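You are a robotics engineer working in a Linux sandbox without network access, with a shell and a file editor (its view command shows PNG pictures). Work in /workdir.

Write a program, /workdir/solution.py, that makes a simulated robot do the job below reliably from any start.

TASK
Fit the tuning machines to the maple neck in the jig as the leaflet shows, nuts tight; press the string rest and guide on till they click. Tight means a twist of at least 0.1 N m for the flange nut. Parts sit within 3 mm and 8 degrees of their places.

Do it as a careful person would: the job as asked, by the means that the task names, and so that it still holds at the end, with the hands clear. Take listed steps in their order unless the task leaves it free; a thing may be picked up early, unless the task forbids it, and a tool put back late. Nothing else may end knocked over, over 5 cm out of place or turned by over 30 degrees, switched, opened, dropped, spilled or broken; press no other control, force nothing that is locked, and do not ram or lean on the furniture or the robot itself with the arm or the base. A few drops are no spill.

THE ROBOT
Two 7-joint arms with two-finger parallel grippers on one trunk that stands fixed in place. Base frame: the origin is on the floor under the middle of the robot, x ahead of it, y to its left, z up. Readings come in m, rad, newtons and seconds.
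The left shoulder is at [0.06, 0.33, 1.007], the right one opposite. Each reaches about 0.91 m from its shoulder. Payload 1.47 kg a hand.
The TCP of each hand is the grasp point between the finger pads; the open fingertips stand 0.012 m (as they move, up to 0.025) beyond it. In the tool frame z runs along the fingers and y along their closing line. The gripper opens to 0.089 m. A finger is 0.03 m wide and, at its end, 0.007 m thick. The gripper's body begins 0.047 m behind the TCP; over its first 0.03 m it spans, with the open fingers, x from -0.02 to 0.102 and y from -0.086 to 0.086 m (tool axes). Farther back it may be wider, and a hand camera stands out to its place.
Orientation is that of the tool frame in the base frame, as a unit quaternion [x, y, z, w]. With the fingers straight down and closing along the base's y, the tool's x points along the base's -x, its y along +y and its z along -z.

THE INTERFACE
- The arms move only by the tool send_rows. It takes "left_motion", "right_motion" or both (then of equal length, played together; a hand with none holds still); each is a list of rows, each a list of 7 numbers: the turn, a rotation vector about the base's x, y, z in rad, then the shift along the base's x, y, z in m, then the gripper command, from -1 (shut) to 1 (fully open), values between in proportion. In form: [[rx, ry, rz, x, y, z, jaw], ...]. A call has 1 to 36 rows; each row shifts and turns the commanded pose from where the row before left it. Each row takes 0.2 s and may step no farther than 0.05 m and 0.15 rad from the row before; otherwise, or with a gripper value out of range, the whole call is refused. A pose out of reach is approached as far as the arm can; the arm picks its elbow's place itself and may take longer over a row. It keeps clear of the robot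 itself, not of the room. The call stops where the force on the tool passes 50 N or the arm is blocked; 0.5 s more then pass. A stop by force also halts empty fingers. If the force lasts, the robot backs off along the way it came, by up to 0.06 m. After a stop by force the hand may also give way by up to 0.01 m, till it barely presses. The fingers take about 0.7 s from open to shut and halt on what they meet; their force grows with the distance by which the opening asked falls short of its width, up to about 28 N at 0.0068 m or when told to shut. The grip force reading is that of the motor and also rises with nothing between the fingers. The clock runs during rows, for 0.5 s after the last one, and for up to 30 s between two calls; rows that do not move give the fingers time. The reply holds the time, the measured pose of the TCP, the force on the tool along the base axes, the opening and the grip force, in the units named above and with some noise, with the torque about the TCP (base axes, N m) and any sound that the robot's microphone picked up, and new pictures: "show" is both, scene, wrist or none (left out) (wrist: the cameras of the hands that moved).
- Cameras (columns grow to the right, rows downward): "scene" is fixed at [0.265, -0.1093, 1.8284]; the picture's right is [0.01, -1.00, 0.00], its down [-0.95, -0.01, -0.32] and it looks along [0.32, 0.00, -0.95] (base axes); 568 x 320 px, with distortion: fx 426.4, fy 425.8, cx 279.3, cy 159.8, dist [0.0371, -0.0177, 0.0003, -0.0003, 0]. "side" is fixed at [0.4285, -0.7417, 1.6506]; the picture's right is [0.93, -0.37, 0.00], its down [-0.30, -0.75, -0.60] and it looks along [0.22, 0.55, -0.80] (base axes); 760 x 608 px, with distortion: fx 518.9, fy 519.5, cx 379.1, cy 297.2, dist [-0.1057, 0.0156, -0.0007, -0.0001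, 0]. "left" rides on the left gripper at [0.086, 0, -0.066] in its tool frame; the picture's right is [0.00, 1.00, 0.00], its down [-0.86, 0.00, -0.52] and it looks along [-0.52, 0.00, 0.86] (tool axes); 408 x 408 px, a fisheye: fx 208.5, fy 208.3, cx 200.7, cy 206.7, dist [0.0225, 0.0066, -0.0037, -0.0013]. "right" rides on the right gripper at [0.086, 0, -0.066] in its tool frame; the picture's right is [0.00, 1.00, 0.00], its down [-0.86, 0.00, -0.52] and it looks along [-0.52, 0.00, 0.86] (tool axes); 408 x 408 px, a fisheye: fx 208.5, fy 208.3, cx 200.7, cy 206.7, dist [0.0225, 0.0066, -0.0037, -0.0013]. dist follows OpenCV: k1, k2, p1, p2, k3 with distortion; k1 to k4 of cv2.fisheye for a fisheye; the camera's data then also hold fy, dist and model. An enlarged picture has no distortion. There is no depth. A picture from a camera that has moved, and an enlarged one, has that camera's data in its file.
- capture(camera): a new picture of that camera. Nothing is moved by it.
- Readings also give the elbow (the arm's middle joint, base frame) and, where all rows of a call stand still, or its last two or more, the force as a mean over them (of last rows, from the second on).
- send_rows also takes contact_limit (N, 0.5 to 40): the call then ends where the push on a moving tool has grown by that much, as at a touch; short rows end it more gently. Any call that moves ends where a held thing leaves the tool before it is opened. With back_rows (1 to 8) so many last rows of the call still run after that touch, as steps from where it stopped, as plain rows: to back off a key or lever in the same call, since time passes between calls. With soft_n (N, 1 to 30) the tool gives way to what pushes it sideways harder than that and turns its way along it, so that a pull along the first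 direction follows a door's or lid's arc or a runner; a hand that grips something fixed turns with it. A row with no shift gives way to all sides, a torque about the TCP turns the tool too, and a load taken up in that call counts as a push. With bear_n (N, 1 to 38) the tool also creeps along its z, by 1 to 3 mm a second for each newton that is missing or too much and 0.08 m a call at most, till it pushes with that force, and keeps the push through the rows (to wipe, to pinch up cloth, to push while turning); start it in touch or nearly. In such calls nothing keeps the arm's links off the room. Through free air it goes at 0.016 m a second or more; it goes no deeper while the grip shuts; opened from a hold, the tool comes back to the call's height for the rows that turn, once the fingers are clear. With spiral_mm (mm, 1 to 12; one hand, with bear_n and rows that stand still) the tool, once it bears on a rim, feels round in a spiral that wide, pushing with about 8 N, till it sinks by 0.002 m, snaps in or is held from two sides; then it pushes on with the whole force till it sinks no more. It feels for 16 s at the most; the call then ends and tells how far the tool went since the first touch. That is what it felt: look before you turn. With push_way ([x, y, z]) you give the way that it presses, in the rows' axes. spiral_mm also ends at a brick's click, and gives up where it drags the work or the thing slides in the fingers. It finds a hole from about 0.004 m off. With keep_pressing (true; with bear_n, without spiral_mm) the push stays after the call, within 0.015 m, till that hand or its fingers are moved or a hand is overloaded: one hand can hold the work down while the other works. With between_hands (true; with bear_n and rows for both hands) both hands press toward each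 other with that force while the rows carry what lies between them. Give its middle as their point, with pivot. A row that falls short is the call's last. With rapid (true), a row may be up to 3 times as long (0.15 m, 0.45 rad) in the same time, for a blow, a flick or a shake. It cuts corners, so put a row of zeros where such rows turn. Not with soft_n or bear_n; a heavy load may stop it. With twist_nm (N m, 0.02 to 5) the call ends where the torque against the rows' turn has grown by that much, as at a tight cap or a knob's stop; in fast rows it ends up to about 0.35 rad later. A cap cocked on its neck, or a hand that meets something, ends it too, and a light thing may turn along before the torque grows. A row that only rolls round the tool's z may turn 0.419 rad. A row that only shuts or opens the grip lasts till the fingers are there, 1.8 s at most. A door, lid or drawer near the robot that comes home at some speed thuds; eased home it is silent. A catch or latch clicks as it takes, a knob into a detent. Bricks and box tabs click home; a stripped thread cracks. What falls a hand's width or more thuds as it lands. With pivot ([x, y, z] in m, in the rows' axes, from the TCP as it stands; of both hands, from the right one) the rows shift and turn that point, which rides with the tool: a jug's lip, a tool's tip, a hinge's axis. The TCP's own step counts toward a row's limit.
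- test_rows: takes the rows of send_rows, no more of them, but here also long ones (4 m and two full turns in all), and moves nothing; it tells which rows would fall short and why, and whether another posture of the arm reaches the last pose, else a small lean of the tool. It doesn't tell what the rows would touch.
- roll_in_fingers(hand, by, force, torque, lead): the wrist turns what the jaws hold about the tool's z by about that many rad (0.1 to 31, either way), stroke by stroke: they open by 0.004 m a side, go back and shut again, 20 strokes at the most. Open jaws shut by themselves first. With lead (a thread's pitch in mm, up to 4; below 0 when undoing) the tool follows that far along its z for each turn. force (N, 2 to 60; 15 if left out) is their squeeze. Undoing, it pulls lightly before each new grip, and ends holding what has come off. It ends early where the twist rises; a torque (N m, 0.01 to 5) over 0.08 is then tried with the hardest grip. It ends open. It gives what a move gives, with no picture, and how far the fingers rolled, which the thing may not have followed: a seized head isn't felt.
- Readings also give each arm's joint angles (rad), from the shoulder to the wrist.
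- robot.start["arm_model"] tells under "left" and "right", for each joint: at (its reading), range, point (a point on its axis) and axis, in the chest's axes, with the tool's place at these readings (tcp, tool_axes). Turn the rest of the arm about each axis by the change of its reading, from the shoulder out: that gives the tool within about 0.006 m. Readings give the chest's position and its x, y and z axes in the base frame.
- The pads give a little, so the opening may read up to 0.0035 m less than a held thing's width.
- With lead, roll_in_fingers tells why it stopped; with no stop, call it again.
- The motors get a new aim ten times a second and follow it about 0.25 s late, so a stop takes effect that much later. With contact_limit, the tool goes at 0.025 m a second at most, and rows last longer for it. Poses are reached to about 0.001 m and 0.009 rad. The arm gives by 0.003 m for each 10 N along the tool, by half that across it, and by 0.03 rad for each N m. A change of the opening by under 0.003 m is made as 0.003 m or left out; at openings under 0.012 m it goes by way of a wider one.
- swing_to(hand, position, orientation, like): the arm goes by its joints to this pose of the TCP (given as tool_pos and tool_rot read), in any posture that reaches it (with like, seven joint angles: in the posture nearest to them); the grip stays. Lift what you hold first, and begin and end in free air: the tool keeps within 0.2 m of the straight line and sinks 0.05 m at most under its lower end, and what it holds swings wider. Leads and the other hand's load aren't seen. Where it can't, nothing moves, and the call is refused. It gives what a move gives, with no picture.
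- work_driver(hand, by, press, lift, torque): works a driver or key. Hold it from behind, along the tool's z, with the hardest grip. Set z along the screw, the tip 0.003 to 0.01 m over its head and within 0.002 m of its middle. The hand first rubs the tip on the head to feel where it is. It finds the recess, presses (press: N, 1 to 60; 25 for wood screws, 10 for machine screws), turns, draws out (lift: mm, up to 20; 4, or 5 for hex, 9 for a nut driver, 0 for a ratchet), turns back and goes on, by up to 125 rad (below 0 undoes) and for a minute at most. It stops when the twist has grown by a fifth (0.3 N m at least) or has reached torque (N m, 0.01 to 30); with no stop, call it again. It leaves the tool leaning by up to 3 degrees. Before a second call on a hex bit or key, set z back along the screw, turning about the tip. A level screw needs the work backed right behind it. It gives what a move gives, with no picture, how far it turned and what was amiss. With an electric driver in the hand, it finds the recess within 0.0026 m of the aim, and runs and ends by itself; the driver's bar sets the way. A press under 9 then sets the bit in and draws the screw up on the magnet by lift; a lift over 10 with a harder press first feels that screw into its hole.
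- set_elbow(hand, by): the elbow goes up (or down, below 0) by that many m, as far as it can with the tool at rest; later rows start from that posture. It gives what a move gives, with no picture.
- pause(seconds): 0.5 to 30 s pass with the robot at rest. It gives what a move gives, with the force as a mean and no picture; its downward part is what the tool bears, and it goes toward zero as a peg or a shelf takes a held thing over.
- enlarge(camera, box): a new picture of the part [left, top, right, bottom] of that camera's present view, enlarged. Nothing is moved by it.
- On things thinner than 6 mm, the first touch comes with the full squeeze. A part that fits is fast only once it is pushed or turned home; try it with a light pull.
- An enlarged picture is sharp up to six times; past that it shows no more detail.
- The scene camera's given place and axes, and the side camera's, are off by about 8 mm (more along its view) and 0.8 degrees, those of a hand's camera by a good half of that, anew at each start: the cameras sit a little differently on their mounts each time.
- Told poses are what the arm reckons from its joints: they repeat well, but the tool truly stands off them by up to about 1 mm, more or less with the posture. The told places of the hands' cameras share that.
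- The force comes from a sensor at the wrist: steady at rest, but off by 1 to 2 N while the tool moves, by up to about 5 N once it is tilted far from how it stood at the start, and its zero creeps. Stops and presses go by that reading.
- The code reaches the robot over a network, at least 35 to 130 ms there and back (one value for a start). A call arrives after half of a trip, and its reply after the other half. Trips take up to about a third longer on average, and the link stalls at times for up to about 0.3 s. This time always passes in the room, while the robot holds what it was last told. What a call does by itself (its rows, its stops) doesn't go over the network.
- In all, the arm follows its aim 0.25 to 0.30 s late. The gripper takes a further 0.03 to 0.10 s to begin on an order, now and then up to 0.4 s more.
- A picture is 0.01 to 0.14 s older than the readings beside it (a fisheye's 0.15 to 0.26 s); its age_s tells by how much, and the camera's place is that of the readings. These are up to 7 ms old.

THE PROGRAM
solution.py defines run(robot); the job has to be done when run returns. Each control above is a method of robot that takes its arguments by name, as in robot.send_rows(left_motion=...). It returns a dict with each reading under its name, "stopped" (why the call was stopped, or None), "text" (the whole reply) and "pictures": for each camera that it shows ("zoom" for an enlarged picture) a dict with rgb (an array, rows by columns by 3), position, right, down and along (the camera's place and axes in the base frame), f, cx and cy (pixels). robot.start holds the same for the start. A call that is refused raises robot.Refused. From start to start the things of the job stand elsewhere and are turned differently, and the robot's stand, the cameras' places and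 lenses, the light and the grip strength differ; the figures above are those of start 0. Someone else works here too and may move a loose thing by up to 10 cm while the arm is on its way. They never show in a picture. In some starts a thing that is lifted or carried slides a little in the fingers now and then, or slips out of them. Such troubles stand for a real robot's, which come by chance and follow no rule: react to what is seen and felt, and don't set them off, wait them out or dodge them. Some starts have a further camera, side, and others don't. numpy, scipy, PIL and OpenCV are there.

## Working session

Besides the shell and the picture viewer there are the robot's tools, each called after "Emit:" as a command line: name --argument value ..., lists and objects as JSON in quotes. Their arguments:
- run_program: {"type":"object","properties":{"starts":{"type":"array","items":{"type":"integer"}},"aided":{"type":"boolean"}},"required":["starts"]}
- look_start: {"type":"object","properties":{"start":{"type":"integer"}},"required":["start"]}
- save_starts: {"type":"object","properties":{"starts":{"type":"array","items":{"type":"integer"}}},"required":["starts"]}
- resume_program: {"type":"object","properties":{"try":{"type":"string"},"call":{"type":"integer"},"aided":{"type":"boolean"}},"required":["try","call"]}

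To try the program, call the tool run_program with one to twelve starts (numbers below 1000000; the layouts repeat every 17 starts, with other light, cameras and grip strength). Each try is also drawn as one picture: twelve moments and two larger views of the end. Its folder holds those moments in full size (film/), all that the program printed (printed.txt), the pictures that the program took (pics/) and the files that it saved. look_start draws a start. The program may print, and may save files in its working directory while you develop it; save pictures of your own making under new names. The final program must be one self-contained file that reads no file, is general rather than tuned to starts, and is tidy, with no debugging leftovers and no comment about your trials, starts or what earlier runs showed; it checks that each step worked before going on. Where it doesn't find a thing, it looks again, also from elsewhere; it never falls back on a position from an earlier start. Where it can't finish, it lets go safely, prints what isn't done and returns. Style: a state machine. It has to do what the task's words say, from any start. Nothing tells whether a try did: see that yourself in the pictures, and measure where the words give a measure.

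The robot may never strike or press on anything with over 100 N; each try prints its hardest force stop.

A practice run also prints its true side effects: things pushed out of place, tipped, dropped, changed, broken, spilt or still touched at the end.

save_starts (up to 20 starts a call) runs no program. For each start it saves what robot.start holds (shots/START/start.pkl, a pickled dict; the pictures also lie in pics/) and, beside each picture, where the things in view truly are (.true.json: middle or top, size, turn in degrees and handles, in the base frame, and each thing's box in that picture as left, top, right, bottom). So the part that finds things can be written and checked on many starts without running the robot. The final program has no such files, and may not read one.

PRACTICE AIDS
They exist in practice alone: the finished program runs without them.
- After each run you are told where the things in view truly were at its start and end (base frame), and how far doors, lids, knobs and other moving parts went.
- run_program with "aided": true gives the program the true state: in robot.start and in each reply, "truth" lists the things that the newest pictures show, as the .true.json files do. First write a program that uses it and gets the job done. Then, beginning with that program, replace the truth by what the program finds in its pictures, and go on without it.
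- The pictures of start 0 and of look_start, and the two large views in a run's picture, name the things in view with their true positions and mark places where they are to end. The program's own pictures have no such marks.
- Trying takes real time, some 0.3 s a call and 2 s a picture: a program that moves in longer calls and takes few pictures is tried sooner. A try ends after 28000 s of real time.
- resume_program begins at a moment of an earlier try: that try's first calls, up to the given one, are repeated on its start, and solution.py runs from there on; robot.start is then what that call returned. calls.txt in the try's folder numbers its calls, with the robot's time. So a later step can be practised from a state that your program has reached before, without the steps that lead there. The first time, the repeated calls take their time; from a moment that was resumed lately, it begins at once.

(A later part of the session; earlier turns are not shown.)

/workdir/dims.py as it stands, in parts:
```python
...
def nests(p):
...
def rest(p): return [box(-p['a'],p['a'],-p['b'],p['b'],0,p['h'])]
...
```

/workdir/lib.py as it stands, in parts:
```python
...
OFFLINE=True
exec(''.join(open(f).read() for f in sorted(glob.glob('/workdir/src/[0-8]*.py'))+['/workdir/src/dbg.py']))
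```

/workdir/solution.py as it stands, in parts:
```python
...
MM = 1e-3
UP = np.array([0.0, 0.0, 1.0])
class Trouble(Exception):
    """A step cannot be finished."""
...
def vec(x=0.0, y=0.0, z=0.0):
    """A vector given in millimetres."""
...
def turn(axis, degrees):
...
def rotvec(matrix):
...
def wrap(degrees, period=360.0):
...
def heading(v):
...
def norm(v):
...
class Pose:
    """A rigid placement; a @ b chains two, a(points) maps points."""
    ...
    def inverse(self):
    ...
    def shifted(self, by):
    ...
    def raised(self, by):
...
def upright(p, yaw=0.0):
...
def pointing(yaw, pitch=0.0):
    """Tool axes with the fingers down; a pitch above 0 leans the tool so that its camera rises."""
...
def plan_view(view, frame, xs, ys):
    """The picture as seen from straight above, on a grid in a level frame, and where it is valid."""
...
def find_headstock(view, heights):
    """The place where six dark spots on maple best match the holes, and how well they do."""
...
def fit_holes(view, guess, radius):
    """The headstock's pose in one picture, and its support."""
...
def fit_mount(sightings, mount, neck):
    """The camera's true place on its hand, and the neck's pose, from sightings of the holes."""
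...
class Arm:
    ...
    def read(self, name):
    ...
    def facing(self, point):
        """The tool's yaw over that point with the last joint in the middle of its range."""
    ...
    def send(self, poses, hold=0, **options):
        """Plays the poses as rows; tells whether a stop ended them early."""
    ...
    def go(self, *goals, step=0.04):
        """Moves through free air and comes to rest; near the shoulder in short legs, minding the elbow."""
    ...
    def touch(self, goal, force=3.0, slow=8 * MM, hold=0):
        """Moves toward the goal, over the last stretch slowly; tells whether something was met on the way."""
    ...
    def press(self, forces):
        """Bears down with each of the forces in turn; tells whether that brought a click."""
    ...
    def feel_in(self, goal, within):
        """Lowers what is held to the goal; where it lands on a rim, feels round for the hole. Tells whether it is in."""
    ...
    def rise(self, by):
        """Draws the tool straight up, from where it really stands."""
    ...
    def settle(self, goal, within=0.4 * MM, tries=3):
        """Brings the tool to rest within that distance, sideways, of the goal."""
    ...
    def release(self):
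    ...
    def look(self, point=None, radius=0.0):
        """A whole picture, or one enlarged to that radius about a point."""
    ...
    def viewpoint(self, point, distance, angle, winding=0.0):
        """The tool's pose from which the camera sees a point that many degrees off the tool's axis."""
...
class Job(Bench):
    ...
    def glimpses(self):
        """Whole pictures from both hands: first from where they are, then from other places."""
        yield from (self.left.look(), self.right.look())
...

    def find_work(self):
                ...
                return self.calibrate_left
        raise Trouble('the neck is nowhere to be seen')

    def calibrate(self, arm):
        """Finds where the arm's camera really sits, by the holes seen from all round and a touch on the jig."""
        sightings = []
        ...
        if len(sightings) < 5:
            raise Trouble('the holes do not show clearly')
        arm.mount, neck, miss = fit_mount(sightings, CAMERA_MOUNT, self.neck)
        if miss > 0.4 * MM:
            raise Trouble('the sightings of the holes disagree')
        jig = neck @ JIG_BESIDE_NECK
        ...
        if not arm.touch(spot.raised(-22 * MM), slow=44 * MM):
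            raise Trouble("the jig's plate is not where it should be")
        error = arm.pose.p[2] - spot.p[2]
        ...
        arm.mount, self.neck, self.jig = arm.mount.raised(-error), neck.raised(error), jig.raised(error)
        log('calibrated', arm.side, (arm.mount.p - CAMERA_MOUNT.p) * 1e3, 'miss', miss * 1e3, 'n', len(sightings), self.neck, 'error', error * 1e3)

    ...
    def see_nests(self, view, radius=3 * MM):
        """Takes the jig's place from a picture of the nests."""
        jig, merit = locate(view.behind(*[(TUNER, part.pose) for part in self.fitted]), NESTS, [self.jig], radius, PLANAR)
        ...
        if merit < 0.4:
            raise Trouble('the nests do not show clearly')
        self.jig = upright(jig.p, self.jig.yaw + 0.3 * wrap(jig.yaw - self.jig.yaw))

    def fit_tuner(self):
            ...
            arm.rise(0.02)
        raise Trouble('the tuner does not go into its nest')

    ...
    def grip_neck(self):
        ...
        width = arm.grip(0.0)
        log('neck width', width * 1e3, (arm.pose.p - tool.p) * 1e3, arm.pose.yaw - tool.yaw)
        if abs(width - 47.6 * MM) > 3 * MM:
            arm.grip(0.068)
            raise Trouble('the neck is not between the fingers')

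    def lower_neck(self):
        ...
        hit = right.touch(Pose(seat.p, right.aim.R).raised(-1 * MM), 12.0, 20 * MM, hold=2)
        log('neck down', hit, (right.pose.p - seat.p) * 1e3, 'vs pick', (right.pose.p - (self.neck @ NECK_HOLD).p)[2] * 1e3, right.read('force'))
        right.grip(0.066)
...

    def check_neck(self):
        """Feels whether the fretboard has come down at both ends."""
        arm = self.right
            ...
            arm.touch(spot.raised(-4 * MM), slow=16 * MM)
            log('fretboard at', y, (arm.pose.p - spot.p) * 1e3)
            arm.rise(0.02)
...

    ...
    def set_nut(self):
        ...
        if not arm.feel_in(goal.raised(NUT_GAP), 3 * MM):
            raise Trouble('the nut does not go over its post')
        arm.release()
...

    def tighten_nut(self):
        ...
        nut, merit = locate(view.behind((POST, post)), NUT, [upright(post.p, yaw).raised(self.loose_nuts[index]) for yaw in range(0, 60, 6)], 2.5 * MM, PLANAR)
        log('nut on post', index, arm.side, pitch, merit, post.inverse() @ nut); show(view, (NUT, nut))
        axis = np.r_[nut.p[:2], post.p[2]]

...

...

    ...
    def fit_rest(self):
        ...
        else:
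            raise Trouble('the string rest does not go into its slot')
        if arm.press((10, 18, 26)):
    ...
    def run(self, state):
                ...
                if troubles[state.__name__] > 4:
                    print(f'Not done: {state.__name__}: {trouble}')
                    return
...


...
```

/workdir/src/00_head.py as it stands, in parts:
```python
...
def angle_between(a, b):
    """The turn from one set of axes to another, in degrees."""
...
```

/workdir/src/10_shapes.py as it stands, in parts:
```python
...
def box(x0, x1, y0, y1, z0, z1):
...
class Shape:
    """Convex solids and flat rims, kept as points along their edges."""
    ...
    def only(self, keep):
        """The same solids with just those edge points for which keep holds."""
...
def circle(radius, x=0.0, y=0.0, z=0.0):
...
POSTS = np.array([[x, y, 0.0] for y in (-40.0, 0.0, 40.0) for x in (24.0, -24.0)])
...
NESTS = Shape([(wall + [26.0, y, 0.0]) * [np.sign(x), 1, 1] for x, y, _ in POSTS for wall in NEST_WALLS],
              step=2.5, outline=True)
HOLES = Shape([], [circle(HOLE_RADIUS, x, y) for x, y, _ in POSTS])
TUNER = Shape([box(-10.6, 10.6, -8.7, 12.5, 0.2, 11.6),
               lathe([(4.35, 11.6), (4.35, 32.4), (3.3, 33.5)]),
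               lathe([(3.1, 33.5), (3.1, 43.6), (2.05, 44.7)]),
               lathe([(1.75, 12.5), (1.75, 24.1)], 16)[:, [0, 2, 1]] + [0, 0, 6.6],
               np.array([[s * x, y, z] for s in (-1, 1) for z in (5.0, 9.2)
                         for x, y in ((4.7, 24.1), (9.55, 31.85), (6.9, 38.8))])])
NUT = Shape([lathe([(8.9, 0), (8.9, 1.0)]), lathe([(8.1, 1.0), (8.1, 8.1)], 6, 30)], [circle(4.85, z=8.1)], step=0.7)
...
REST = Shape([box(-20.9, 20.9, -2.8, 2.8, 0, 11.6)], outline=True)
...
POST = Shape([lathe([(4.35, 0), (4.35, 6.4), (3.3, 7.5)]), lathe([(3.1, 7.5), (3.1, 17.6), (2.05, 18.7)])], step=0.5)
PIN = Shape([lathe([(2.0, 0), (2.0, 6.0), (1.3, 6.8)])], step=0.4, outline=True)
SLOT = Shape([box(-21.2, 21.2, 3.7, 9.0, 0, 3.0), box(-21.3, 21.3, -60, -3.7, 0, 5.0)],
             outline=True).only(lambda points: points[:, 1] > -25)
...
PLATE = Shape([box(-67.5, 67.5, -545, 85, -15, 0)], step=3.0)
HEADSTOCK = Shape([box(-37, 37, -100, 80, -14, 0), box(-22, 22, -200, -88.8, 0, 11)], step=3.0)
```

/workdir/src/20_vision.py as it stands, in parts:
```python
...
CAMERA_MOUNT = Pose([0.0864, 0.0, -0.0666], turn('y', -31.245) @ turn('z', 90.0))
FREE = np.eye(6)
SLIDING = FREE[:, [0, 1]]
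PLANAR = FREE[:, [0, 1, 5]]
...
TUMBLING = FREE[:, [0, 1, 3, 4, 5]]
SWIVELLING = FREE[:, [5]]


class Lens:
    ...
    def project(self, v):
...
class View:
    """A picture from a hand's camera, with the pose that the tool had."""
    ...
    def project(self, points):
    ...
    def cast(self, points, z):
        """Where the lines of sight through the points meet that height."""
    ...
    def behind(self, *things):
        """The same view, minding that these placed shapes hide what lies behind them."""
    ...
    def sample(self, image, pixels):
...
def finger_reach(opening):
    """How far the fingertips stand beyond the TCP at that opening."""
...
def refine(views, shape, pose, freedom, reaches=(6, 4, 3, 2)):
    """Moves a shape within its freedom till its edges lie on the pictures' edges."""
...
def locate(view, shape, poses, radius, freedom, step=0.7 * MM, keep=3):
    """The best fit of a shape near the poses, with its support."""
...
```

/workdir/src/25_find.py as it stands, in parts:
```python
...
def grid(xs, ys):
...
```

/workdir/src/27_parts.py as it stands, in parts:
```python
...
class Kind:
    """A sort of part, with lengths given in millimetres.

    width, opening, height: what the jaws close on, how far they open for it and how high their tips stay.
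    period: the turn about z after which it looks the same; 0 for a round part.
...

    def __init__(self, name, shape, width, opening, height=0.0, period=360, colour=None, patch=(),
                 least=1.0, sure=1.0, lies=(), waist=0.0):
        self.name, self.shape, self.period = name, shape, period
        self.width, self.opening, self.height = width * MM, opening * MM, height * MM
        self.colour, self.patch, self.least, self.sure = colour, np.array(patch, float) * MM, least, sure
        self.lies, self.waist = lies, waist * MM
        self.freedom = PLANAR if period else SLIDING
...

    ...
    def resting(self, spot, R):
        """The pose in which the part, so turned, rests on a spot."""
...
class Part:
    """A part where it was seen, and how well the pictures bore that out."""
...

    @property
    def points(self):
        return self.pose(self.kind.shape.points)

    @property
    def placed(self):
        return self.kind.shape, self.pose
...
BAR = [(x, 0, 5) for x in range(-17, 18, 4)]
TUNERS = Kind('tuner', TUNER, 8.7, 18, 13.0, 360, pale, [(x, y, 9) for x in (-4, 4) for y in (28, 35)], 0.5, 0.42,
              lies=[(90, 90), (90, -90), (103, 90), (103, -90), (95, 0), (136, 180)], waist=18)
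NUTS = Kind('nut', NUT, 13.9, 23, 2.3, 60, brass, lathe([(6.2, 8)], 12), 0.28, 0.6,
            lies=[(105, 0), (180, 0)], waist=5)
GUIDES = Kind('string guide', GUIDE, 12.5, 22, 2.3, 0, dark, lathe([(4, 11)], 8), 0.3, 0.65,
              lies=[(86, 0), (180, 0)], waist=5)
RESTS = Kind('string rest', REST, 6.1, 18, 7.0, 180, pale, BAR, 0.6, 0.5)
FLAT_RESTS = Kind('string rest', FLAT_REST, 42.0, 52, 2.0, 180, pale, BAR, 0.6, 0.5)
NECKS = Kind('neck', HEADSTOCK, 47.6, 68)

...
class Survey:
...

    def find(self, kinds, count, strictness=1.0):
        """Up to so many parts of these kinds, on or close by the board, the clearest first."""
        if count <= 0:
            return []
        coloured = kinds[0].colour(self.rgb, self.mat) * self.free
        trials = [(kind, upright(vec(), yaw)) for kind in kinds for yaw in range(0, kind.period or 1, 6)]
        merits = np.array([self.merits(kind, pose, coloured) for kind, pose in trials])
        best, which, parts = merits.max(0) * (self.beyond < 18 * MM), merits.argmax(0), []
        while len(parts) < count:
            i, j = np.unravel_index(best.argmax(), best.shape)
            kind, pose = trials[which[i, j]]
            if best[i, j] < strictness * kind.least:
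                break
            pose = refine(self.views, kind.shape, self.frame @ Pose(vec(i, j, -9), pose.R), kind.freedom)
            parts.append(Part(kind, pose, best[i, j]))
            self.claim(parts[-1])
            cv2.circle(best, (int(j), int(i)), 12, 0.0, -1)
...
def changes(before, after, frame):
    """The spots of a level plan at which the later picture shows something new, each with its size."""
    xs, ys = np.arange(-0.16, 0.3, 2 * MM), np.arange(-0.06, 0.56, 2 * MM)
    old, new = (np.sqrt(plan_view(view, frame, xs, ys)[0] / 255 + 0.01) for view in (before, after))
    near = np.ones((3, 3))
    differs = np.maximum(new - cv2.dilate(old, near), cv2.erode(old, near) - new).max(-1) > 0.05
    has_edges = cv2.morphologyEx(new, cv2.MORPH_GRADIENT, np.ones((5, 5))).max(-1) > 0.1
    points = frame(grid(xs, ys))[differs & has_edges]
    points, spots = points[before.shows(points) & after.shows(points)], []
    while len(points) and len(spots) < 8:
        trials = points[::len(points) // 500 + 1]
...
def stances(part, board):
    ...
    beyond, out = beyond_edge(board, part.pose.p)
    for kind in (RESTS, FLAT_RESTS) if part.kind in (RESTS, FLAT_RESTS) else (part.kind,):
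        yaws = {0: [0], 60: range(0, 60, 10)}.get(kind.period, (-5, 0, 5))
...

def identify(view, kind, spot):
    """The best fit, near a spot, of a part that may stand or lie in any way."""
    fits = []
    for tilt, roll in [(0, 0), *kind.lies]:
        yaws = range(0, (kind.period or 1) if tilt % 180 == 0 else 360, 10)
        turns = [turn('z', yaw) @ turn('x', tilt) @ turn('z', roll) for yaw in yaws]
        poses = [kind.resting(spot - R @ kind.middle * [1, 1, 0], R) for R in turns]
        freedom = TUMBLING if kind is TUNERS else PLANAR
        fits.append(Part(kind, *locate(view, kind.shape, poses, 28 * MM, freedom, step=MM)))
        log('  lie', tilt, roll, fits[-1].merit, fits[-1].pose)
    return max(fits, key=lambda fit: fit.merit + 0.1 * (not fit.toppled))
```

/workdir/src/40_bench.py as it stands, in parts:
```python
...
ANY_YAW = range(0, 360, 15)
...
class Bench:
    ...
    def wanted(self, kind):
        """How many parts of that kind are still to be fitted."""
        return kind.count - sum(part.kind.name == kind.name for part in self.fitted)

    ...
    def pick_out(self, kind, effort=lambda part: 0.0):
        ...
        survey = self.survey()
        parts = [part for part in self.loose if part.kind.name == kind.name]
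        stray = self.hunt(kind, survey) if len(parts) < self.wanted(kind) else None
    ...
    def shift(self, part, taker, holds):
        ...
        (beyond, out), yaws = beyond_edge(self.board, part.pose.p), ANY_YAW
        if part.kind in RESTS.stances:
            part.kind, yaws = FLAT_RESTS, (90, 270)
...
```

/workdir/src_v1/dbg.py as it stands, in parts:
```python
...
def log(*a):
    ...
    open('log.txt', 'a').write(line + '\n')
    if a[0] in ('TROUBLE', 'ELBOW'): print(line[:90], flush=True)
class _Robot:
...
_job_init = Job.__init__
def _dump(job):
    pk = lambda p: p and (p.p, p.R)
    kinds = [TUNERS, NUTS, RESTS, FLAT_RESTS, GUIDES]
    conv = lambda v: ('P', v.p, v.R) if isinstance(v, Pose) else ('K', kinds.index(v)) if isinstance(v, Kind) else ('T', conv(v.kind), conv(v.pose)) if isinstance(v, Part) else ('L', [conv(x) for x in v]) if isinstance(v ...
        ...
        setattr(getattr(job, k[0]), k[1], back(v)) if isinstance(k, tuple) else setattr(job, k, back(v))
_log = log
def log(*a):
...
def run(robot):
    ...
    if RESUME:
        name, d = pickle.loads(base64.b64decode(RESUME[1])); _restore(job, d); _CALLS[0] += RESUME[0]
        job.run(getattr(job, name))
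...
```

```bash
cd /workdir; python3 - <<'EOF'
import re
s=open('src/27_parts.py').read()
def rep(a,b):
    global s
    assert s.count(a)==1,(a,s.count(a))
    s=s.replace(a,b)
rep('''    width, opening, height: what the jaws''','''    count: how many the kit has.
    width, opening, height: what the jaws''')
rep('''    """

    def __init__(self, name, shape, width, opening, height=0.0, period=360, colour=None, patch=(),
                 least=1.0, sure=1.0, lies=(), waist=0.0):
        self.name, self.shape, self.period = name, shape, period
''','''    guises: the kinds that are the same part, on one of its faces or another.
    """

    def __init__(self, name, shape, count, width, opening, height=0.0, period=360, colour=None, patch=(),
                 least=1.0, sure=1.0, lies=(), waist=0.0):
        self.name, self.shape, self.count, self.period, self.guises = name, shape, count, period, [self]
''')
rep('''    @property
    def toppled(self):''','''    @property
    def sure(self):
        return self.merit >= self.kind.sure

    @property
    def toppled(self):''')
rep("Kind('tuner', TUNER, 8.7","Kind('tuner', TUNER, 6, 8.7")
rep("Kind('nut', NUT, 13.9","Kind('nut', NUT, 6, 13.9")
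rep("GUIDE, 12.5","GUIDE, 1, 12.5")
rep("Kind('string rest', REST, 6.1","Kind('string rest', REST, 1, 6.1")
rep("FLAT_REST, 42.0, 52, 2.0, 180, pale, BAR, 0.6, 0.5)\n","FLAT_REST, 1, 42.0, 52, 2.0, 180, pale, BAR, 0.6, 0.5)\nRESTS.guises = FLAT_RESTS.guises = [RESTS, FLAT_RESTS]\n")
rep("HEADSTOCK, 47.6, 68","HEADSTOCK, 1, 47.6, 68")
rep('''    def find(self, kinds, count, strictness=1.0):
        """Up to so many parts of these kinds, on or close by the board, the clearest first."""
        if count <= 0:
            return []
        coloured = kinds[0].colour(self.rgb, self.mat) * self.free
        trials = [(kind, upright(vec(), yaw)) for kind in kinds for yaw in range(0, kind.period or 1, 6)]
        merits = np.array([self.merits(kind, pose, coloured) for kind, pose in trials])
        best, which, parts = merits.max(0) * (self.beyond < 18 * MM), merits.argmax(0), []
        while len(parts) < count:
            i, j = np.unravel_index(best.argmax(), best.shape)
            kind, pose = trials[which[i, j]]
            if best[i, j] < strictness * kind.least:
                break
            pose = refine(self.views, kind.shape, self.frame @ Pose(vec(i, j, -9), pose.R), kind.freedom)
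            parts.append(Part(kind, pose, best[i, j]))
''','''    def find(self, kind, count, avoid=(), strictness=1.0):
        """Up to so many parts of that kind on or close by the board, the clearest first, but none at the spots to avoid."""
        if count <= 0:
            return []
        coloured = kind.colour(self.rgb, self.mat) * self.free
        trials = [(guise, upright(vec(), yaw)) for guise in kind.guises for yaw in range(0, kind.period or 1, 6)]
        merits = np.array([self.merits(guise, pose, coloured) for guise, pose in trials])
        best, which, parts = merits.max(0) * (self.beyond < 18 * MM), merits.argmax(0), []
        for spot in avoid:
            i, j, _ = self.frame.inverse()(spot) / MM
            cv2.circle(best, (int(j), int(i)), 8, 0.0, -1)
        while len(parts) < count and best.max() > strictness * kind.least:
            i, j = np.unravel_index(best.argmax(), best.shape)
            guise, pose = trials[which[i, j]]
            pose = refine(self.views, guise.shape, self.frame @ Pose(vec(i, j, -9), pose.R), guise.freedom)
            parts.append(Part(guise, pose, best[i, j]))
''')
rep('''    xs, ys = np.arange(-0.16, 0.3, 2 * MM), np.arange(-0.06, 0.56, 2 * MM)
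    old, new = (np.sqrt(plan_view(view, frame, xs, ys)[0] / 255 + 0.01) for view in (before, after))
''','''    plan = frame(grid(np.arange(-0.16, 0.3, 2 * MM), np.arange(-0.06, 0.56, 2 * MM)))
    old, new = (view.sample(view.tones, view.project(plan)) for view in (before, after))
''')
rep("points = frame(grid(xs, ys))[differs & has_edges]","points = plan[differs & has_edges]")
rep("while len(points) and len(spots) < 8:","while len(points) > 5 and len(spots) < 6:")
rep("for kind in (RESTS, FLAT_RESTS) if part.kind in (RESTS, FLAT_RESTS) else (part.kind,):","for kind in part.kind.guises:")
i=s.index('def identify(')
s=s[:i]+'''def identify(view, kind, spot):
    """The best fit, near a spot and resting at its height, of a part that may stand or lie in any way."""
    fits = []
    for guise, (tilt, roll) in itertools.product(kind.guises, [(0, 0), *kind.lies]):
        yaws = range(0, (kind.period or 1) if tilt % 180 == 0 else 360, 10)
        turns = [turn('z', yaw) @ turn('x', tilt) @ turn('z', roll) for yaw in yaws]
        poses = [guise.resting(spot - R @ guise.middle * [1, 1, 0], R) for R in turns]
        pose, merit = locate(view, guise.shape, poses, 28 * MM, TUMBLING if kind is TUNERS else PLANAR, step=MM)
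        R = pose.R if pose.tilt > 8.0 else turn('z', pose.yaw)
        fits.append(Part(guise, Pose(view.cast(pose.p, guise.resting(spot, R).p[2]), R), merit))
        log('  lie', tilt, roll, merit, pose)
    return max(fits, key=lambda fit: fit.merit + 0.1 * (not fit.toppled))


'''
open('src/27_parts.py','w').write(s)
s=open('src/40_bench.py').read()
rep("RESTS.stances","RESTS.guises")
rep("part.kind.name == kind.name for part in self.fitted","part.kind in kind.guises for part in self.fitted")
rep("if part.kind.name == kind.name]","if part.kind in kind.guises]")
open('src/40_bench.py','w').write(s)
s=open('src/10_shapes.py').read()
rep("HEADSTOCK = ","PLATE_END = Shape([box(-67.5, 67.5, -45, 100, -15, 0)], step=2.0).only(lambda points: points[:, 1] < 70)\nHEADSTOCK = ")
open('src/10_shapes.py','w').write(s)
s=open('src/20_vision.py').read()
rep("SWIVELLING = FREE[:, [5]]\n","")
open('src/20_vision.py','w').write(s)
EOF
cat > src/45_spanner.py <<'EOF'
# ---------------------------------------------------------------- turning a nut

THREAD_PITCH = 1 * MM
STROKES = (0, 240), (6, 120), (10, 60), (14, 60), (18, 60), (24, 60)    # the tool's pitch and its turn, in degrees


class Spanner:
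    """A hand that screws a nut down to its seat stroke by stroke, leaning where it must to reach."""

    def __init__(self, arm, nut, seat):
        self.arm, self.nut, self.seat = arm, nut, seat
        self.middle = arm.facing(nut.pose.p)
        self.idle = []
        for self.pitch, self.span in STROKES:
            self.hold = NUTS.hold(0, self.pitch).raised(0.0 if self.pitch else 0.5 * MM)
            ends = [self.at(self.middle + side * (self.span / 2 + 30)).raised(24 * MM) for side in (-1, 1)]
            if min(map(arm.slack, ends)) > 4 * MM:
                break

    @property
    def gap(self):
        return self.nut.pose.p[2] - self.seat

    @property
    def yaw(self):
        return self.middle + wrap(self.arm.aim.yaw - self.middle)

    @property
    def start(self):
        """The yaw, across two flats, at which the next stroke begins."""
        limit = self.middle + self.span / 2
        return limit + wrap(self.nut.pose.yaw + 30 - limit, 60)

    def at(self, yaw):
        return upright(self.nut.pose.p, yaw) @ self.hold

    def arc(self, end, fast):
        """The poses that turn the tool about the nut's axis to that yaw."""
        count = int(np.ceil(np.radians(abs(end - self.yaw)) / (0.41 if fast and not self.pitch else 0.14)))
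        poses = [self.at(yaw) for yaw in np.linspace(self.yaw, end, count + 1)[1:]]
        return poses if self.pitch else [Pose(self.arm.aim.p, pose.R) for pose in poses]

    def twist(self):
        """The last reading of the torque about the nut's axis."""
        lever = self.arm.pose.p - self.nut.pose.p
        return (self.arm.read('wrist_torque') + np.cross(lever, self.arm.read('force')))[2]

    def twists(self, count):
        """So many readings of that torque, at rest."""
        readings = []
        for _ in range(count):
            self.arm.call('pause', seconds=0.5)
            readings.append(self.twist())
        log('twists', np.array(readings) * 100)
        return readings

    def engage(self):
        """Brings the open jaws down round the nut."""
        self.arm.go(self.at(self.start).raised(0.02))
        if self.arm.touch(self.at(self.start), 5.0):
            raise Trouble('the fingers do not get round the nut')
        self.arm.settle(self.at(self.start))
        self.idle = self.twists(5)

    def strain(self):
        """Turns on by small steps; tells whether the twist has come to well over what is asked."""
        idle = np.mean(self.idle[-8:])
        for _ in range(15):
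            self.arm.send([self.at(self.yaw - 2.0)], hold=2)
            if self.twist() - idle > 0.155 and np.mean(self.twists(5)) - idle > 0.125:
                log('tight', 'idle', idle * 100, 'gap', self.gap * 1e3, 'width', self.arm.opening * 1e3)
                return True
        log('not tight', (self.twist() - idle) * 100, self.gap * 1e3)
        return False

    def stroke(self):
        """Goes back for a new grip, turns the nut and lets go; tells whether it has come tight."""
        arm, start = self.arm, self.start
        arm.send(self.arc(start, fast=True) + [self.at(start)], hold=1)
        self.idle.append(self.twist())
        if not 13 * MM < arm.grip(0.0) < 17 * MM:
            raise Trouble('the nut is not between the fingers')
        tight = arm.send(self.arc(start - self.span, fast=self.gap > 1.5 * MM), twist_nm=0.08) and self.strain()
        arm.grip(NUTS.opening)
        sunk = min(self.gap, (start - self.yaw) / 360 * THREAD_PITCH)
        self.nut.pose = upright(self.nut.pose.p - sunk * UP, self.yaw - 30)
        return tight

    def tighten(self):
        self.engage()
        for _ in range(round((self.gap / THREAD_PITCH + 2) * 360 / self.span)):
            if self.stroke():
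                break
        else:
            raise Trouble('the nut does not come tight')
        if self.gap > 1.5 * MM:
            raise Trouble('the nut jams before it is down')
        self.arm.rise(0.03)


EOF
cat > src/50_job.py <<'EOF'
# ---------------------------------------------------------------- the job

NECK_ON_JIG = Pose(vec(z=26))
NECK_OVER_JIG = 73 * MM
NECK_HOLD = Pose(vec(0, -240, 14.2), pointing(-90))
HEEL_HOLD = Pose(vec(0, -430, 22), pointing(-90))
CRADLE_PLACE = Pose(vec(0, -500, 0))
PIN_PLACE = Pose(vec(0, -66.3, 0))
SLOT_PLACE = Pose(vec(0, -97.8, 6))
FLAT_IN_UPRIGHT = Pose(vec(0, -2.8, 5.8), [[-1, 0, 0], [0, 0, 1], [0, 1, 0]])
LOOSE_NUT_HEIGHT = 6 * MM
PATIENCE = 40


def fingertips(point, yaw):
    """The tool's pose with the shut fingers' tips on a point."""
    return Pose(point + finger_reach(0.0) * UP, pointing(yaw))


class Job(Bench):
    """The state machine: each state is a method that returns the next one, or raises Trouble."""

    def __init__(self, robot):
        super().__init__(robot)
        self.troubles = Trouble, robot.Refused
        self.empty_nests, self.bare_posts, self.loose_nuts = list(range(6)), list(range(6)), []
        self.neck_home, self.neck_fitted, self.guide_fitted = None, False, False
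        self.rest_top, self.rest_turns = None, 0
        self.resume = None

    # ---- finding the work

    def glimpses(self):
        """Whole pictures from both hands: first from where they are, then from other places."""
        yield from (self.left.look(), self.right.look())
        for x, yaw in itertools.product((0.45, 0.55), (180, 120, 240)):
            self.right.go(Pose([x, -0.15, 1.1], pointing(yaw)))
            yield self.right.look()

    def find_work(self):
        for view in self.glimpses():
            match, guess = find_headstock(view, np.arange(0.69, 0.88, 0.03))
            if match < 0.25:
                continue
            self.jig = guess @ JIG_BESIDE_NECK
            self.use(self.left).go(self.left.viewpoint(guess.p, 0.22, 10))
            match, self.neck = find_headstock(self.left.look(guess.p, 0.085), guess.p[2] + np.arange(-0.04, 0.041, 0.01))
            if match > 0.5:
                return self.calibrate_left
        raise Trouble('the neck is nowhere to be seen')

    def calibrate(self, arm):
        """Finds where the arm's camera really sits, by the holes seen from all round and a touch on the jig."""
        sightings = []
        for winding, distance, angle in ((-120, 0.13, 10), (-60, 0.17, 30), (0, 0.13, 10), (0, 0.17, 30),
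                                         (60, 0.13, 10), (120, 0.17, 30)):
            self.travel(arm, arm.viewpoint(self.neck.p, distance, angle, winding))
            view = arm.look(self.neck.p, 0.065)
            seen, merit = fit_holes(view, self.neck, 16 * MM)
            if merit > 0.5:
                sightings.append((view, seen))
        if len(sightings) < 5:
            raise Trouble('the holes do not show clearly')
        arm.mount, neck, miss = fit_mount(sightings, CAMERA_MOUNT, self.neck)
        if miss > 0.4 * MM:
            raise Trouble('the sightings of the holes disagree')
        jig = neck @ JIG_BESIDE_NECK
        spot = max((fingertips(jig(vec(x, y)), jig.yaw + 180) for x, y in ((-40, 70), (-30, -110))), key=arm.slack)
        arm.grip(0.0)
        self.travel(arm, spot.raised(22 * MM))
        if not arm.touch(spot.raised(-22 * MM), slow=44 * MM):
            raise Trouble("the jig's plate is not where it should be")
        error = arm.pose.p[2] - spot.p[2]
        arm.rise(0.05)
        arm.mount, self.neck, self.jig = arm.mount.raised(-error), neck.raised(error), jig.raised(error)
        log('calibrated', arm.side, (arm.mount.p - CAMERA_MOUNT.p) * 1e3, 'miss', miss * 1e3, 'n', len(sightings), self.neck, 'error', error * 1e3)

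    def calibrate_left(self):
        self.calibrate(self.use(self.left))
        return self.calibrate_right

    def calibrate_right(self):
        self.calibrate(self.use(self.right))
        return self.find_jig

    def find_jig(self):
        self.see_nests(self.look_at_nests(), 20 * MM)
        self.board, self.neck_home = self.jig @ BOARD_UNDER_JIG, self.neck
        self.reference = self.overview()
        return self.take_tuner

    def farthest(self, indices):
        """That one of the nests, or posts, which lies farthest from the left shoulder."""
        return max(indices, key=lambda index: norm(self.nest(index).p - self.left.shoulder))

    # ---- the tuners

    def nest(self, index):
        return self.jig @ upright(POSTS[index] * MM, -90 * np.sign(POSTS[index][0]))

    def look_at_nests(self, winding=0.0):
        arm, point = self.use(self.left), self.jig(vec(z=15))
        self.travel(arm, arm.viewpoint(point, 0.19, 22, winding))
        return arm.look(point, 0.072)

    def see_nests(self, view, radius):
        """Takes the jig's place from a picture of the nests."""
        jig, merit = locate(view.behind(*[part.placed for part in self.fitted]), NESTS, [self.jig], radius, PLANAR)
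        log('nests', merit, self.jig.inverse() @ jig)
        show(view, (NESTS, jig))
        if merit < 0.4:
            raise Trouble('the nests do not show clearly')
        self.jig = upright(jig.p, self.jig.yaw + 0.3 * wrap(jig.yaw - self.jig.yaw))

    def take_tuner(self):
        arm, places = self.left, [self.nest(self.farthest(self.empty_nests))]
        holds = TUNERS.holds(range(-190, 11, 10))
        part = self.pick_out(TUNERS, lambda part: self.choose(arm, part, self.bound_for(arm, part, holds, places))[0])
        return self.seat_tuner if self.fetch(arm, part, holds, places) else self.take_tuner

    def seat_tuner(self):
        arm, index = self.left, self.farthest(self.empty_nests)
        for _ in range(2):
            self.present(arm, self.nest(index), 12 * MM, 38 * MM)
            self.see_nests(arm.look(self.jig.p, 0.06).behind((TUNER, arm.pose @ arm.held[1].inverse())), 3 * MM)
            goal = self.nest(index) @ arm.held[1]
            arm.settle(goal.raised(8 * MM))
            if arm.feel_in(goal, 2.5 * MM):
                arm.release()
                self.empty_nests.remove(index)
                self.fitted.append(Part(TUNERS, self.nest(index)))
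                arm.rise(0.04)
                return self.check_nests
            arm.rise(0.02)
        raise Trouble('the tuner does not go into its nest')

    def seated(self, view, index):
        """Whether the picture shows a tuner sitting in that nest."""
        nest = self.nest(index)
        others = [part.placed for part in self.fitted if norm(part.pose.p - nest.p) > 0.02]
        seen, merit = locate(view.behind(*others), TUNER, [nest], 3 * MM, PLANAR)
        log('  seated', index, merit, nest.inverse() @ seen)
        return merit > 0.45 and norm(seen.p - nest.p) < 2 * MM and angle_between(seen.R, nest.R) < 6.0

    def check_nests(self):
        unseen = [index for index in range(6) if index not in self.empty_nests]
        for winding in 0, 60, -60:
            view = self.look_at_nests(winding)
            self.see_nests(view, 6 * MM)
            unseen = [index for index in unseen if not self.seated(view, index)]
            if not unseen:
                break
        self.empty_nests = [index for index in self.empty_nests if not self.seated(view, index)] + unseen
        self.fitted = [Part(TUNERS, self.nest(index)) for index in range(6) if index not in self.empty_nests]
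        return self.take_tuner if self.empty_nests else self.sight_jig

    # ---- the neck

    def sight_jig(self):
        """Takes the jig's direction from the far end of its plate."""
        arm, cradle = self.use(self.right), self.jig @ CRADLE_PLACE
        self.travel(arm, arm.viewpoint(cradle.p, 0.22, 15))
        view = arm.look(cradle.p, 0.095)
        seen, merit = locate(view, PLATE_END, [cradle], 15 * MM, SLIDING)
        log('plate end', merit, cradle.inverse() @ seen, heading(self.jig.p - seen.p) - 90.0)
        show(view, (PLATE_END, seen))
        if merit > 0.5:
            self.jig = upright(self.jig.p, heading(self.jig.p - seen.p) - 90.0)
        return self.take_neck

    def watch(self, point):
        """Brings the left hand's camera over a point, high enough for the neck to pass under it."""
        self.travel(self.left, self.left.viewpoint(np.r_[point[:2], self.jig.p[2]], 0.23, 5))

    def track_neck(self, expected):
        """The neck's pose as the left hand's camera sees it, near where it is expected."""
        view = self.left.look(expected.p, 0.06)
        neck, merit = locate(view, HOLES, [expected.raised(z * MM) for z in (0, -4, 4, -8, -14, -20)], 6 * MM, FREE)
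        log('track', merit, self.jig.inverse() @ neck, rotvec(neck.R) * 57.3, self.right.read('force'))
        show(view, (HOLES, neck))
        if merit < 0.5:
            raise Trouble('the neck is not where it should be')
        return neck

    def find_neck(self):
        """Looks whether the neck still lies where it did, and else where it does."""
        self.watch(self.neck.p)
        match, guess = find_headstock(self.left.look(self.neck.p, 0.12), self.neck.p[2] + np.arange(-0.02, 0.021, 0.01))
        if match < 0.25:
            raise Trouble('the neck is nowhere to be seen')
        seen, merit = fit_holes(self.left.look(guess.p, 0.06), guess, 8 * MM)
        log('neck', match, merit, self.neck.inverse() @ seen)
        if merit < 0.5:
            raise Trouble('the holes do not show clearly')
        if norm(seen.p - self.neck.p) > 4 * MM or angle_between(seen.R, self.neck.R) > 2.0:
            self.neck = seen

    def grip_neck(self):
        arm, tool = self.right, self.neck @ NECK_HOLD
        arm.grip(NECKS.opening)
        self.descend(arm, tool)
        width = arm.grip(0.0)
        log('neck width', width * 1e3, (arm.pose.p - tool.p) * 1e3, arm.pose.yaw - tool.yaw)
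        if abs(width - NECKS.width) > 3 * MM:
            raise Trouble('the neck is not between the fingers')
        arm.held = NECKS, NECK_HOLD

    def lift_neck(self):
        arm = self.right
        arm.go(arm.aim.raised(0.012), step=0.006)
        arm.go(Pose([*arm.aim.p[:2], (self.jig @ arm.held[1]).p[2] + NECK_OVER_JIG], arm.aim.R), step=0.012)

    def steer_neck(self, goal, step):
        """Corrects the hold on the neck by a picture, and then brings the neck to the goal."""
        arm = self.right
        tool = Pose(arm.pose.p, arm.aim.R)
        expected = tool @ arm.held[1].inverse()
        seen = self.track_neck(expected)
        if angle_between(seen.R, expected.R) < 1.5:
            seen = Pose(seen.p, expected.R)
        arm.held = NECKS, seen.inverse() @ tool
        arm.go(goal @ arm.held[1], step=step)

    def take_neck(self):
        self.use(self.left)
        self.find_neck()
        self.grip_neck()
        self.lift_neck()
        self.steer_neck(self.jig.raised(NECK_OVER_JIG), 0.02)
        return self.lower_neck

    def lower_neck(self):
        arm = self.right
        self.watch(self.jig.p)
        for height in 66, 64:
            self.steer_neck(self.jig.raised(height * MM), 0.004)
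            arm.settle(self.jig.raised(height * MM) @ arm.held[1])
        for height in 56, 48, 40:
            self.steer_neck(self.jig.raised(height * MM), 0.004)
        seat = Pose([*arm.pose.p[:2], (self.jig @ NECK_ON_JIG @ arm.held[1]).p[2]], arm.aim.R)
        arm.touch(seat.raised(-1 * MM), 12.0, 20 * MM, hold=2)
        log('neck down', (arm.pose.p - seat.p) * 1e3, arm.read('force'))
        if arm.pose.p[2] - seat.p[2] > 8 * MM:
            raise Trouble('the neck does not come down over the posts')
        arm.release()
        self.neck = self.jig @ NECK_ON_JIG
        arm.rise(0.05)
        return self.centre_heel

    def centre_heel(self):
        """Shuts the jaws on the neck near its heel, which brings that to the middle of the cradle."""
        arm, tool = self.use(self.right), self.neck @ HEEL_HOLD
        arm.grip(0.08)
        self.descend(arm, tool)
        width = arm.grip(0.0)
        log('heel', width * 1e3, (arm.pose.p - tool.p) * 1e3, arm.read('force'))
        arm.grip(0.08)
        arm.rise(0.04)
        return self.check_neck

    def check_neck(self):
        """Feels whether the fretboard has come down at both ends; if not, the neck is taken off again."""
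        arm, highest = self.use(self.right), 0.0
        arm.grip(0.0)
        for y in -470, -150:
            spot = fingertips(self.neck(vec(0, y, 11)), 180)
            self.travel(arm, spot.raised(0.022))
            arm.touch(spot.raised(-4 * MM), slow=26 * MM)
            log('fretboard at', y, (arm.pose.p - spot.p) * 1e3)
            highest = max(highest, arm.pose.p[2] - spot.p[2])
            arm.rise(0.02)
        if highest > 2 * MM:
            self.grip_neck()
            self.put_neck_back()
            return self.check_nests
        self.neck_fitted, self.reference = True, self.overview()
        return self.take_nut

    def put_neck_back(self):
        """Lays the held neck beside the jig again."""
        arm, home = self.right, self.neck_home @ self.right.held[1]
        self.lift_neck()
        arm.go(Pose([*home.p[:2], arm.aim.p[2]], home.R), step=0.02)
        arm.touch(home.raised(-2 * MM), 10.0, 20 * MM)
        arm.release()
        self.neck = self.neck_home
        arm.rise(0.05)

    # ---- the nuts

    def post(self, index):
        return self.neck @ Pose(POSTS[index] * MM)

    def take_nut(self):
        places = [upright(self.post(self.farthest(self.bare_posts)).p, yaw) for yaw in ANY_YAW]
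        holds = NUTS.holds(range(30, 360, 60), offsets=(-7, 7))
        return self.set_nut if self.fetch(self.left, self.pick_out(NUTS), holds, places) else self.take_nut

    def aim_at(self, arm, shape, point, height, radius):
        """Brings the held part over a post or pin near that point; returns the tool's pose with the part at its foot."""
        place = self.handiest(arm, [upright(point, yaw) for yaw in ANY_YAW])
        view = self.present(arm, place, height, radius)
        seen, merit = locate(view, shape, [place], 2.5 * MM, SLIDING)
        log('post or pin', merit, (seen.p - point) * 1e3)
        show(view, (shape, seen))
        return (seen if merit > 0.45 else place) @ arm.held[1]

    def set_nut(self):
        arm, index = self.left, self.farthest(self.bare_posts)
        goal = self.aim_at(arm, POST, self.post(index).p, 23 * MM, 24 * MM)
        arm.settle(goal.raised(20 * MM))
        if not arm.feel_in(goal.raised(LOOSE_NUT_HEIGHT), 3 * MM):
            raise Trouble('the nut does not go over its post')
        nut = Part(NUTS, (goal @ arm.held[1].inverse()).raised(LOOSE_NUT_HEIGHT))
        arm.release()
        self.bare_posts.remove(index)
        self.loose_nuts.append((index, nut))
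        self.fitted.append(nut)
        arm.rise(0.03)
        return self.take_nut if self.bare_posts else self.tighten_nut

    def see_nut(self, spanner, post):
        """Takes the nut's place on its post from a close picture; tells whether one shows it."""
        arm, nut = spanner.arm, spanner.nut
        trials = [upright(post.p, yaw).raised(spanner.gap) for yaw in range(0, 60, 6)]
        for side in 0, 50, -50:
            self.travel(arm, spanner.at(spanner.middle + side).raised(post.p[2] + 0.034 - nut.pose.p[2]))
            view = arm.look(post(vec(z=10)), 0.02)
            seen, merit = locate(view.behind((POST, post)), NUT, trials, 2.5 * MM, PLANAR)
            log('nut on post', arm.side, spanner.pitch, merit, post.inverse() @ seen)
            show(view, (NUT, seen))
            if merit > 0.5:
                nut.pose = seen
                return True
        return False

    def tighten_nut(self):
        index, nut = self.loose_nuts[0]
        post = self.post(index)
        spanner = Spanner(self.hand_for(upright(post.p) @ NUTS.hold(0)), nut, post.p[2])
        spanner.arm.grip(NUTS.opening)
        if not self.see_nut(spanner, post):
            self.bare_posts.append(self.loose_nuts.pop(0)[0])
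            self.fitted.remove(nut)
            return self.take_nut
        spanner.tighten()
        self.loose_nuts.pop(0)
        return self.tighten_nut if self.loose_nuts else self.take_rest

    # ---- the string rest

    def take_rest(self):
        part = self.pick_out(RESTS)
        if part.kind is RESTS:
            return self.seat_rest if self.fetch(self.right, part, RESTS.holds((0, 180), pitches=[0])) else self.take_rest
        yaws = (90, 270) if self.rest_top is None else [90 if part.pose.R[:, 1] @ self.rest_top > 0 else 270]
        return self.pass_rest if self.fetch(self.left, part, FLAT_RESTS.holds(yaws, pitches=[0])) else self.take_rest

    def meet(self, hold):
        """Brings the left hand to where the hands meet; returns the pose that the rest, counted upright, has there."""
        bar = Pose(self.board(vec(-55, 140, 130)), turn('x', 45))
        tool = bar @ FLAT_IN_UPRIGHT @ hold
        self.travel(self.left, tool)
        self.left.settle(tool)
        return bar.shifted(self.left.pose.p - tool.p)

    def hand_over(self, bar, giver, taker, kind, hold):
        """The right hand goes in to the rest, which changes hands, and comes out again."""
        right = self.right
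        grip = right.held[1] if right.held else hold
        right.go(bar @ grip.raised(0.06))
        try:
            right.go(bar @ grip.raised(0.015), step=0.015)
            if right.touch(bar @ grip):
                raise Trouble('the fingers do not get round the string rest')
            right.send([], hold=3)
            miss = (bar.inverse()(right.pose.p) - grip.p) * [1, 0, 1]
            log('hand over', taker.grip(0.0) * 1e3, miss * 1e3)
            if abs(taker.grip(0.0) - kind.width) > 1.5 * MM:
                taker.grip(kind.opening)
                raise Trouble('the string rest is not between the fingers')
            giver.release()
            taker.held = kind, hold.shifted(miss) if taker is right else hold
        finally:
            right.go(bar @ grip.raised(0.06), step=0.015)

    def pass_rest(self):
        """The left hand tips the lying rest half way up, and the right hand takes it from there by its faces."""
        self.face(self.left, FLAT_RESTS.hold(90))
        self.right.grip(RESTS.opening)
        self.hand_over(self.meet(self.left.held[1]), self.left, self.right, RESTS, RESTS.hold(180))
        return self.seat_rest

    @staticmethod
    def face(arm, like):
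        """Counts the held rest, which looks the same when turned end for end, that way round which is like that hold."""
        kind, hold = arm.held
        if angle_between(hold.R, like.R) > 90.0:
            arm.held = kind, upright(vec(), 180) @ hold

    def seat_rest(self):
        arm, slot = self.use(self.right), self.neck @ SLOT_PLACE
        self.face(arm, RESTS.hold(180))
        view = self.present(arm, slot, 16 * MM, 36 * MM)
        seen, merit = locate(view, SLOT, [slot], 2 * MM, SLIDING)
        log('slot', merit, slot.inverse() @ seen)
        show(view, (SLOT, seen))
        slot, arm.clicked = seen if merit > 0.5 else slot, False
        self.find_slot(arm, slot)
        if not arm.press((10, 18, 26) if self.rest_turns < 2 else (18, 26, 32, 38)):
            arm.rise(0.04)
            return self.turn_rest
        arm.release()
        self.fitted.append(Part(RESTS, slot))
        arm.rise(0.04)
        return self.take_guide

    @staticmethod
    def find_slot(arm, slot):
        """Feels the fretboard's height with the held rest, and then pecks across its end till the rest sinks in."""
        def over(across, height):
            return slot @ Pose([0.0, across, height]) @ arm.held[1]

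        arm.go(over(-9 * MM, 11 * MM))
        arm.touch(over(-9 * MM, 0.0), slow=12 * MM)
        fretboard, across = arm.pose.p[2] - over(0.0, 0.0).p[2], 0.0
        log('fretboard', fretboard * 1e3)
        for _ in range(8):
            start = over(across, fretboard + 2.5 * MM)
            arm.rise(start.p[2] - arm.pose.p[2])
            arm.settle(start)
            arm.touch(arm.aim.raised(-11 * MM), slow=12 * MM)
            _, across, height = (arm.pose.p - over(0.0, fretboard).p) @ slot.R
            log('peck', height * 1e3, across * 1e3, arm.read('force'))
            if height < -3 * MM or arm.clicked:
                return
            across += 0.6 * MM if height > -MM else -0.6 * MM
        raise Trouble('the string rest does not go into its slot')

    def turn_rest(self):
        """The rest does not click this way up: the left hand lays it down, to take it the other way round."""
        hold = FLAT_RESTS.hold(90)
        self.travel(self.right, Pose(self.jig(vec(-80, -180, 150)), pointing(180)))
        self.left.grip(FLAT_RESTS.opening)
        self.hand_over(self.meet(hold), self.right, self.left, FLAT_RESTS, hold)
        place = self.put_down(self.left, self.places_for(self.left, FLAT_RESTS.holds([270], pitches=[0])))
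        self.rest_top, self.rest_turns = -place.R[:, 1], self.rest_turns + 1
        return self.take_rest

    # ---- the string guide

    def take_guide(self):
        places = [upright((self.neck @ PIN_PLACE).p, yaw) for yaw in ANY_YAW]
        holds = GUIDES.holds(ANY_YAW, offsets=(-7, 7))
        return self.set_guide if self.fetch(self.left, self.pick_out(GUIDES), holds, places) else self.take_guide

    def set_guide(self):
        arm = self.left
        goal = self.aim_at(arm, PIN, (self.neck @ PIN_PLACE).p, 18 * MM, 22 * MM)
        arm.settle(goal.raised(9 * MM), 0.3 * MM)
        arm.clicked = False
        if not arm.feel_in(goal, 4 * MM):
            raise Trouble('the string guide does not go over its pin')
        self.fitted.append(Part(GUIDES, upright([*(arm.pose @ arm.held[1].inverse()).p[:2], self.neck.p[2]])))
        arm.release()
        self.guide_fitted = arm.clicked
        arm.rise(0.03)
        return self.withdraw if self.guide_fitted else self.press_guide

    def press_guide(self):
        top = fingertips(self.fitted[-1].pose(vec(z=11.4)), self.neck.yaw + 180)
        arm = self.hand_for(top)
        arm.grip(0.0)
        self.travel(arm, top.raised(0.012))
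        arm.settle(top.raised(6 * MM))
        arm.clicked = False
        if not arm.touch(top.raised(-3 * MM)):
            self.fitted.pop()
            arm.rise(0.04)
            return self.take_guide
        log('touch', (arm.pose.p - top.p) * 1e3)
        if not arm.press((10, 18, 26, 32, 38)):
            arm.rise(8 * MM)
            arm.touch(top.raised(-20 * MM), 40.0, 30 * MM)
        arm.rise(0.04)
        if not arm.clicked:
            raise Trouble('the string guide does not click')
        self.guide_fitted = True
        return self.withdraw

    def withdraw(self):
        self.park(self.right)
        self.park(self.left)
        return None

    # ---- troubles

    def recover(self):
        """Draws the hands clear and puts down what they hold."""
        for arm in self.right, self.left:
            if not arm.held and arm.jaw < -0.99 and arm.opening > 2 * MM:
                arm.grip(arm.opening + 9 * MM)
            if self.jig and arm.pose.p[2] < self.jig.p[2] + 0.085:
                arm.rise(0.03)
        if self.right.held and self.right.held[0] is NECKS:
            self.put_neck_back()
        for arm in self.right, self.left:
            if arm.held:
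                self.put_down(arm)
        return self.resume

    def retry(self, state):
        """The state with which to go on after a trouble in that one."""
        return {self.calibrate_left: self.find_work, self.calibrate_right: self.find_work, self.find_jig: self.find_work,
                self.seat_tuner: self.check_nests, self.take_neck: self.check_nests, self.lower_neck: self.check_nests,
                self.centre_heel: self.check_neck, self.set_nut: self.take_nut, self.pass_rest: self.take_rest,
                self.seat_rest: self.take_rest, self.turn_rest: self.take_rest, self.set_guide: self.take_guide,
                self.recover: self.resume}.get(state, state)

    def remaining(self):
        """What is still to be done, and how often."""
        return {'tuner in its nest': len(self.empty_nests), 'neck on the posts': int(not self.neck_fitted),
                'nut on its post': len(self.bare_posts), 'nut tight': len(self.bare_posts) + len(self.loose_nuts),
                'string rest clicked in': self.wanted(RESTS), 'string guide clicked on': int(not self.guide_fitted)}

    def run(self, state):
        """Steps from state to state till the job is done, or till it has not got on for too long."""
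        least, patience = np.inf, PATIENCE
        while state and patience:
            try:
                log('STATE', state.__name__)
                state = state()
            except self.troubles as trouble:
                log('TROUBLE', trouble)
                print(f'{state.__name__}: {trouble}')
                state, self.resume = self.recover, self.retry(state)
            left = sum(self.remaining().values())
            least, patience = min(least, left), PATIENCE if left < least else patience - 1
        for step in (self.recover, self.withdraw) if state and self.jig else ():
            with contextlib.suppress(*self.troubles):
                step()
        undone = ', '.join(f'{what} ({count})' for what, count in self.remaining().items() if count)
        print(f'Not done: {undone}' if undone else 'Done')


def run(robot):
    job = Job(robot)
    job.run(job.find_work)
EOF
python3 - <<'EOF'
s=open('/workdir/src/dbg.py').read()
s=s.replace("kinds = [TUNERS, NUTS, RESTS, FLAT_RESTS, GUIDES]","kinds = [TUNERS, NUTS, RESTS, FLAT_RESTS, GUIDES, NECKS]")
i=s.index("def _dump"); j=s.index("_log = log")
s=s[:i]+'''_KINDS = [TUNERS, NUTS, RESTS, FLAT_RESTS, GUIDES, NECKS]
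def _dump(job):
    def conv(v):
        if isinstance(v, Pose): return ('P', v.p, v.R)
        if isinstance(v, Kind): return ('K', _KINDS.index(v))
        if isinstance(v, Part): return ('T', conv(v.kind), conv(v.pose), id(v))
        if isinstance(v, View): return ('W', v.n)
        if isinstance(v, (list, tuple)): return ('L', [conv(x) for x in v])
        if callable(v): return ('M', v.__name__)
        return ('V', v)
    return {**{k: conv(v) for k, v in vars(job).items() if not isinstance(v, Arm) and k != 'troubles'},
            **{(a.side, k): conv(getattr(a, k)) for a in (job.left, job.right) for k in ('mount', 'aim', 'jaw', 'held')}}
def _restore(job, d, views={}):
    parts = {}
    def back(v):
        if v[0] == 'P': return Pose(v[1], v[2])
        if v[0] == 'K': return _KINDS[v[1]]
        if v[0] == 'T': return parts.setdefault(v[3], Part(back(v[1]), back(v[2])))
        if v[0] == 'L': return [back(x) for x in v[1]]
        if v[0] == 'M': return getattr(job, v[1])
        if v[0] == 'W':
            import io
            (data, tcp, p, R, o), jpg = pickle.loads(views[v[1]][0]), views[v[1]][1]
            data['rgb'] = np.array(Image.open(io.BytesIO(jpg)))
            return View(data, tcp, Pose(p, R), o)
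        return v[1]
    for k, v in d.items():
        setattr(getattr(job, k[0]), k[1], back(v)) if isinstance(k, tuple) else setattr(job, k, back(v))
'''+s[j:]
s=s.replace("name, d = pickle.loads(base64.b64decode(RESUME[1])); _restore(job, d); _CALLS[0] += RESUME[0]","name, d, views = pickle.loads(base64.b64decode(RESUME[1])); _restore(job, d, views); _CALLS[0] += RESUME[0]")
s=s.replace("    if a[0] in ('TROUBLE', 'ELBOW'): print(line[:90], flush=True)","    if a[0] in ('ELBOW',): print(line[:90], flush=True)")
open('/workdir/src/dbg.py','w').write(s)
EOF
cat > res.sh <<'EOF'
#!/bin/bash
# res.sh runfolder call [extra.py] : build a development solution that resumes there
python3 - $1 $2 <<'PY'
import sys,pickle,base64
f='/workdir/runs/'+sys.argv[1]; c=int(sys.argv[2])
name,d=pickle.load(open(f+'/s%04d.pkl'%c,'rb'))
views={v[1]:(open(f+'/v%03d.pkl'%v[1],'rb').read(),open(f+'/v%03d.jpg'%v[1],'rb').read()) for v in d['reference'][1]}
open('/tmp/resume.py','w').write("RESUME=(%d,'%s')\n"%(c,base64.b64encode(pickle.dumps((name,d,views))).decode()))
print(name)
PY
./mk.sh /tmp/resume.py $3
EOF
./mk.sh; python3 -m pyflakes solution.py 2>&1 | head; python3 -c "exec(open('lib.py').read())"
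```

```text
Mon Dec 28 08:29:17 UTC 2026
python3.13: No module named pyflakes
```

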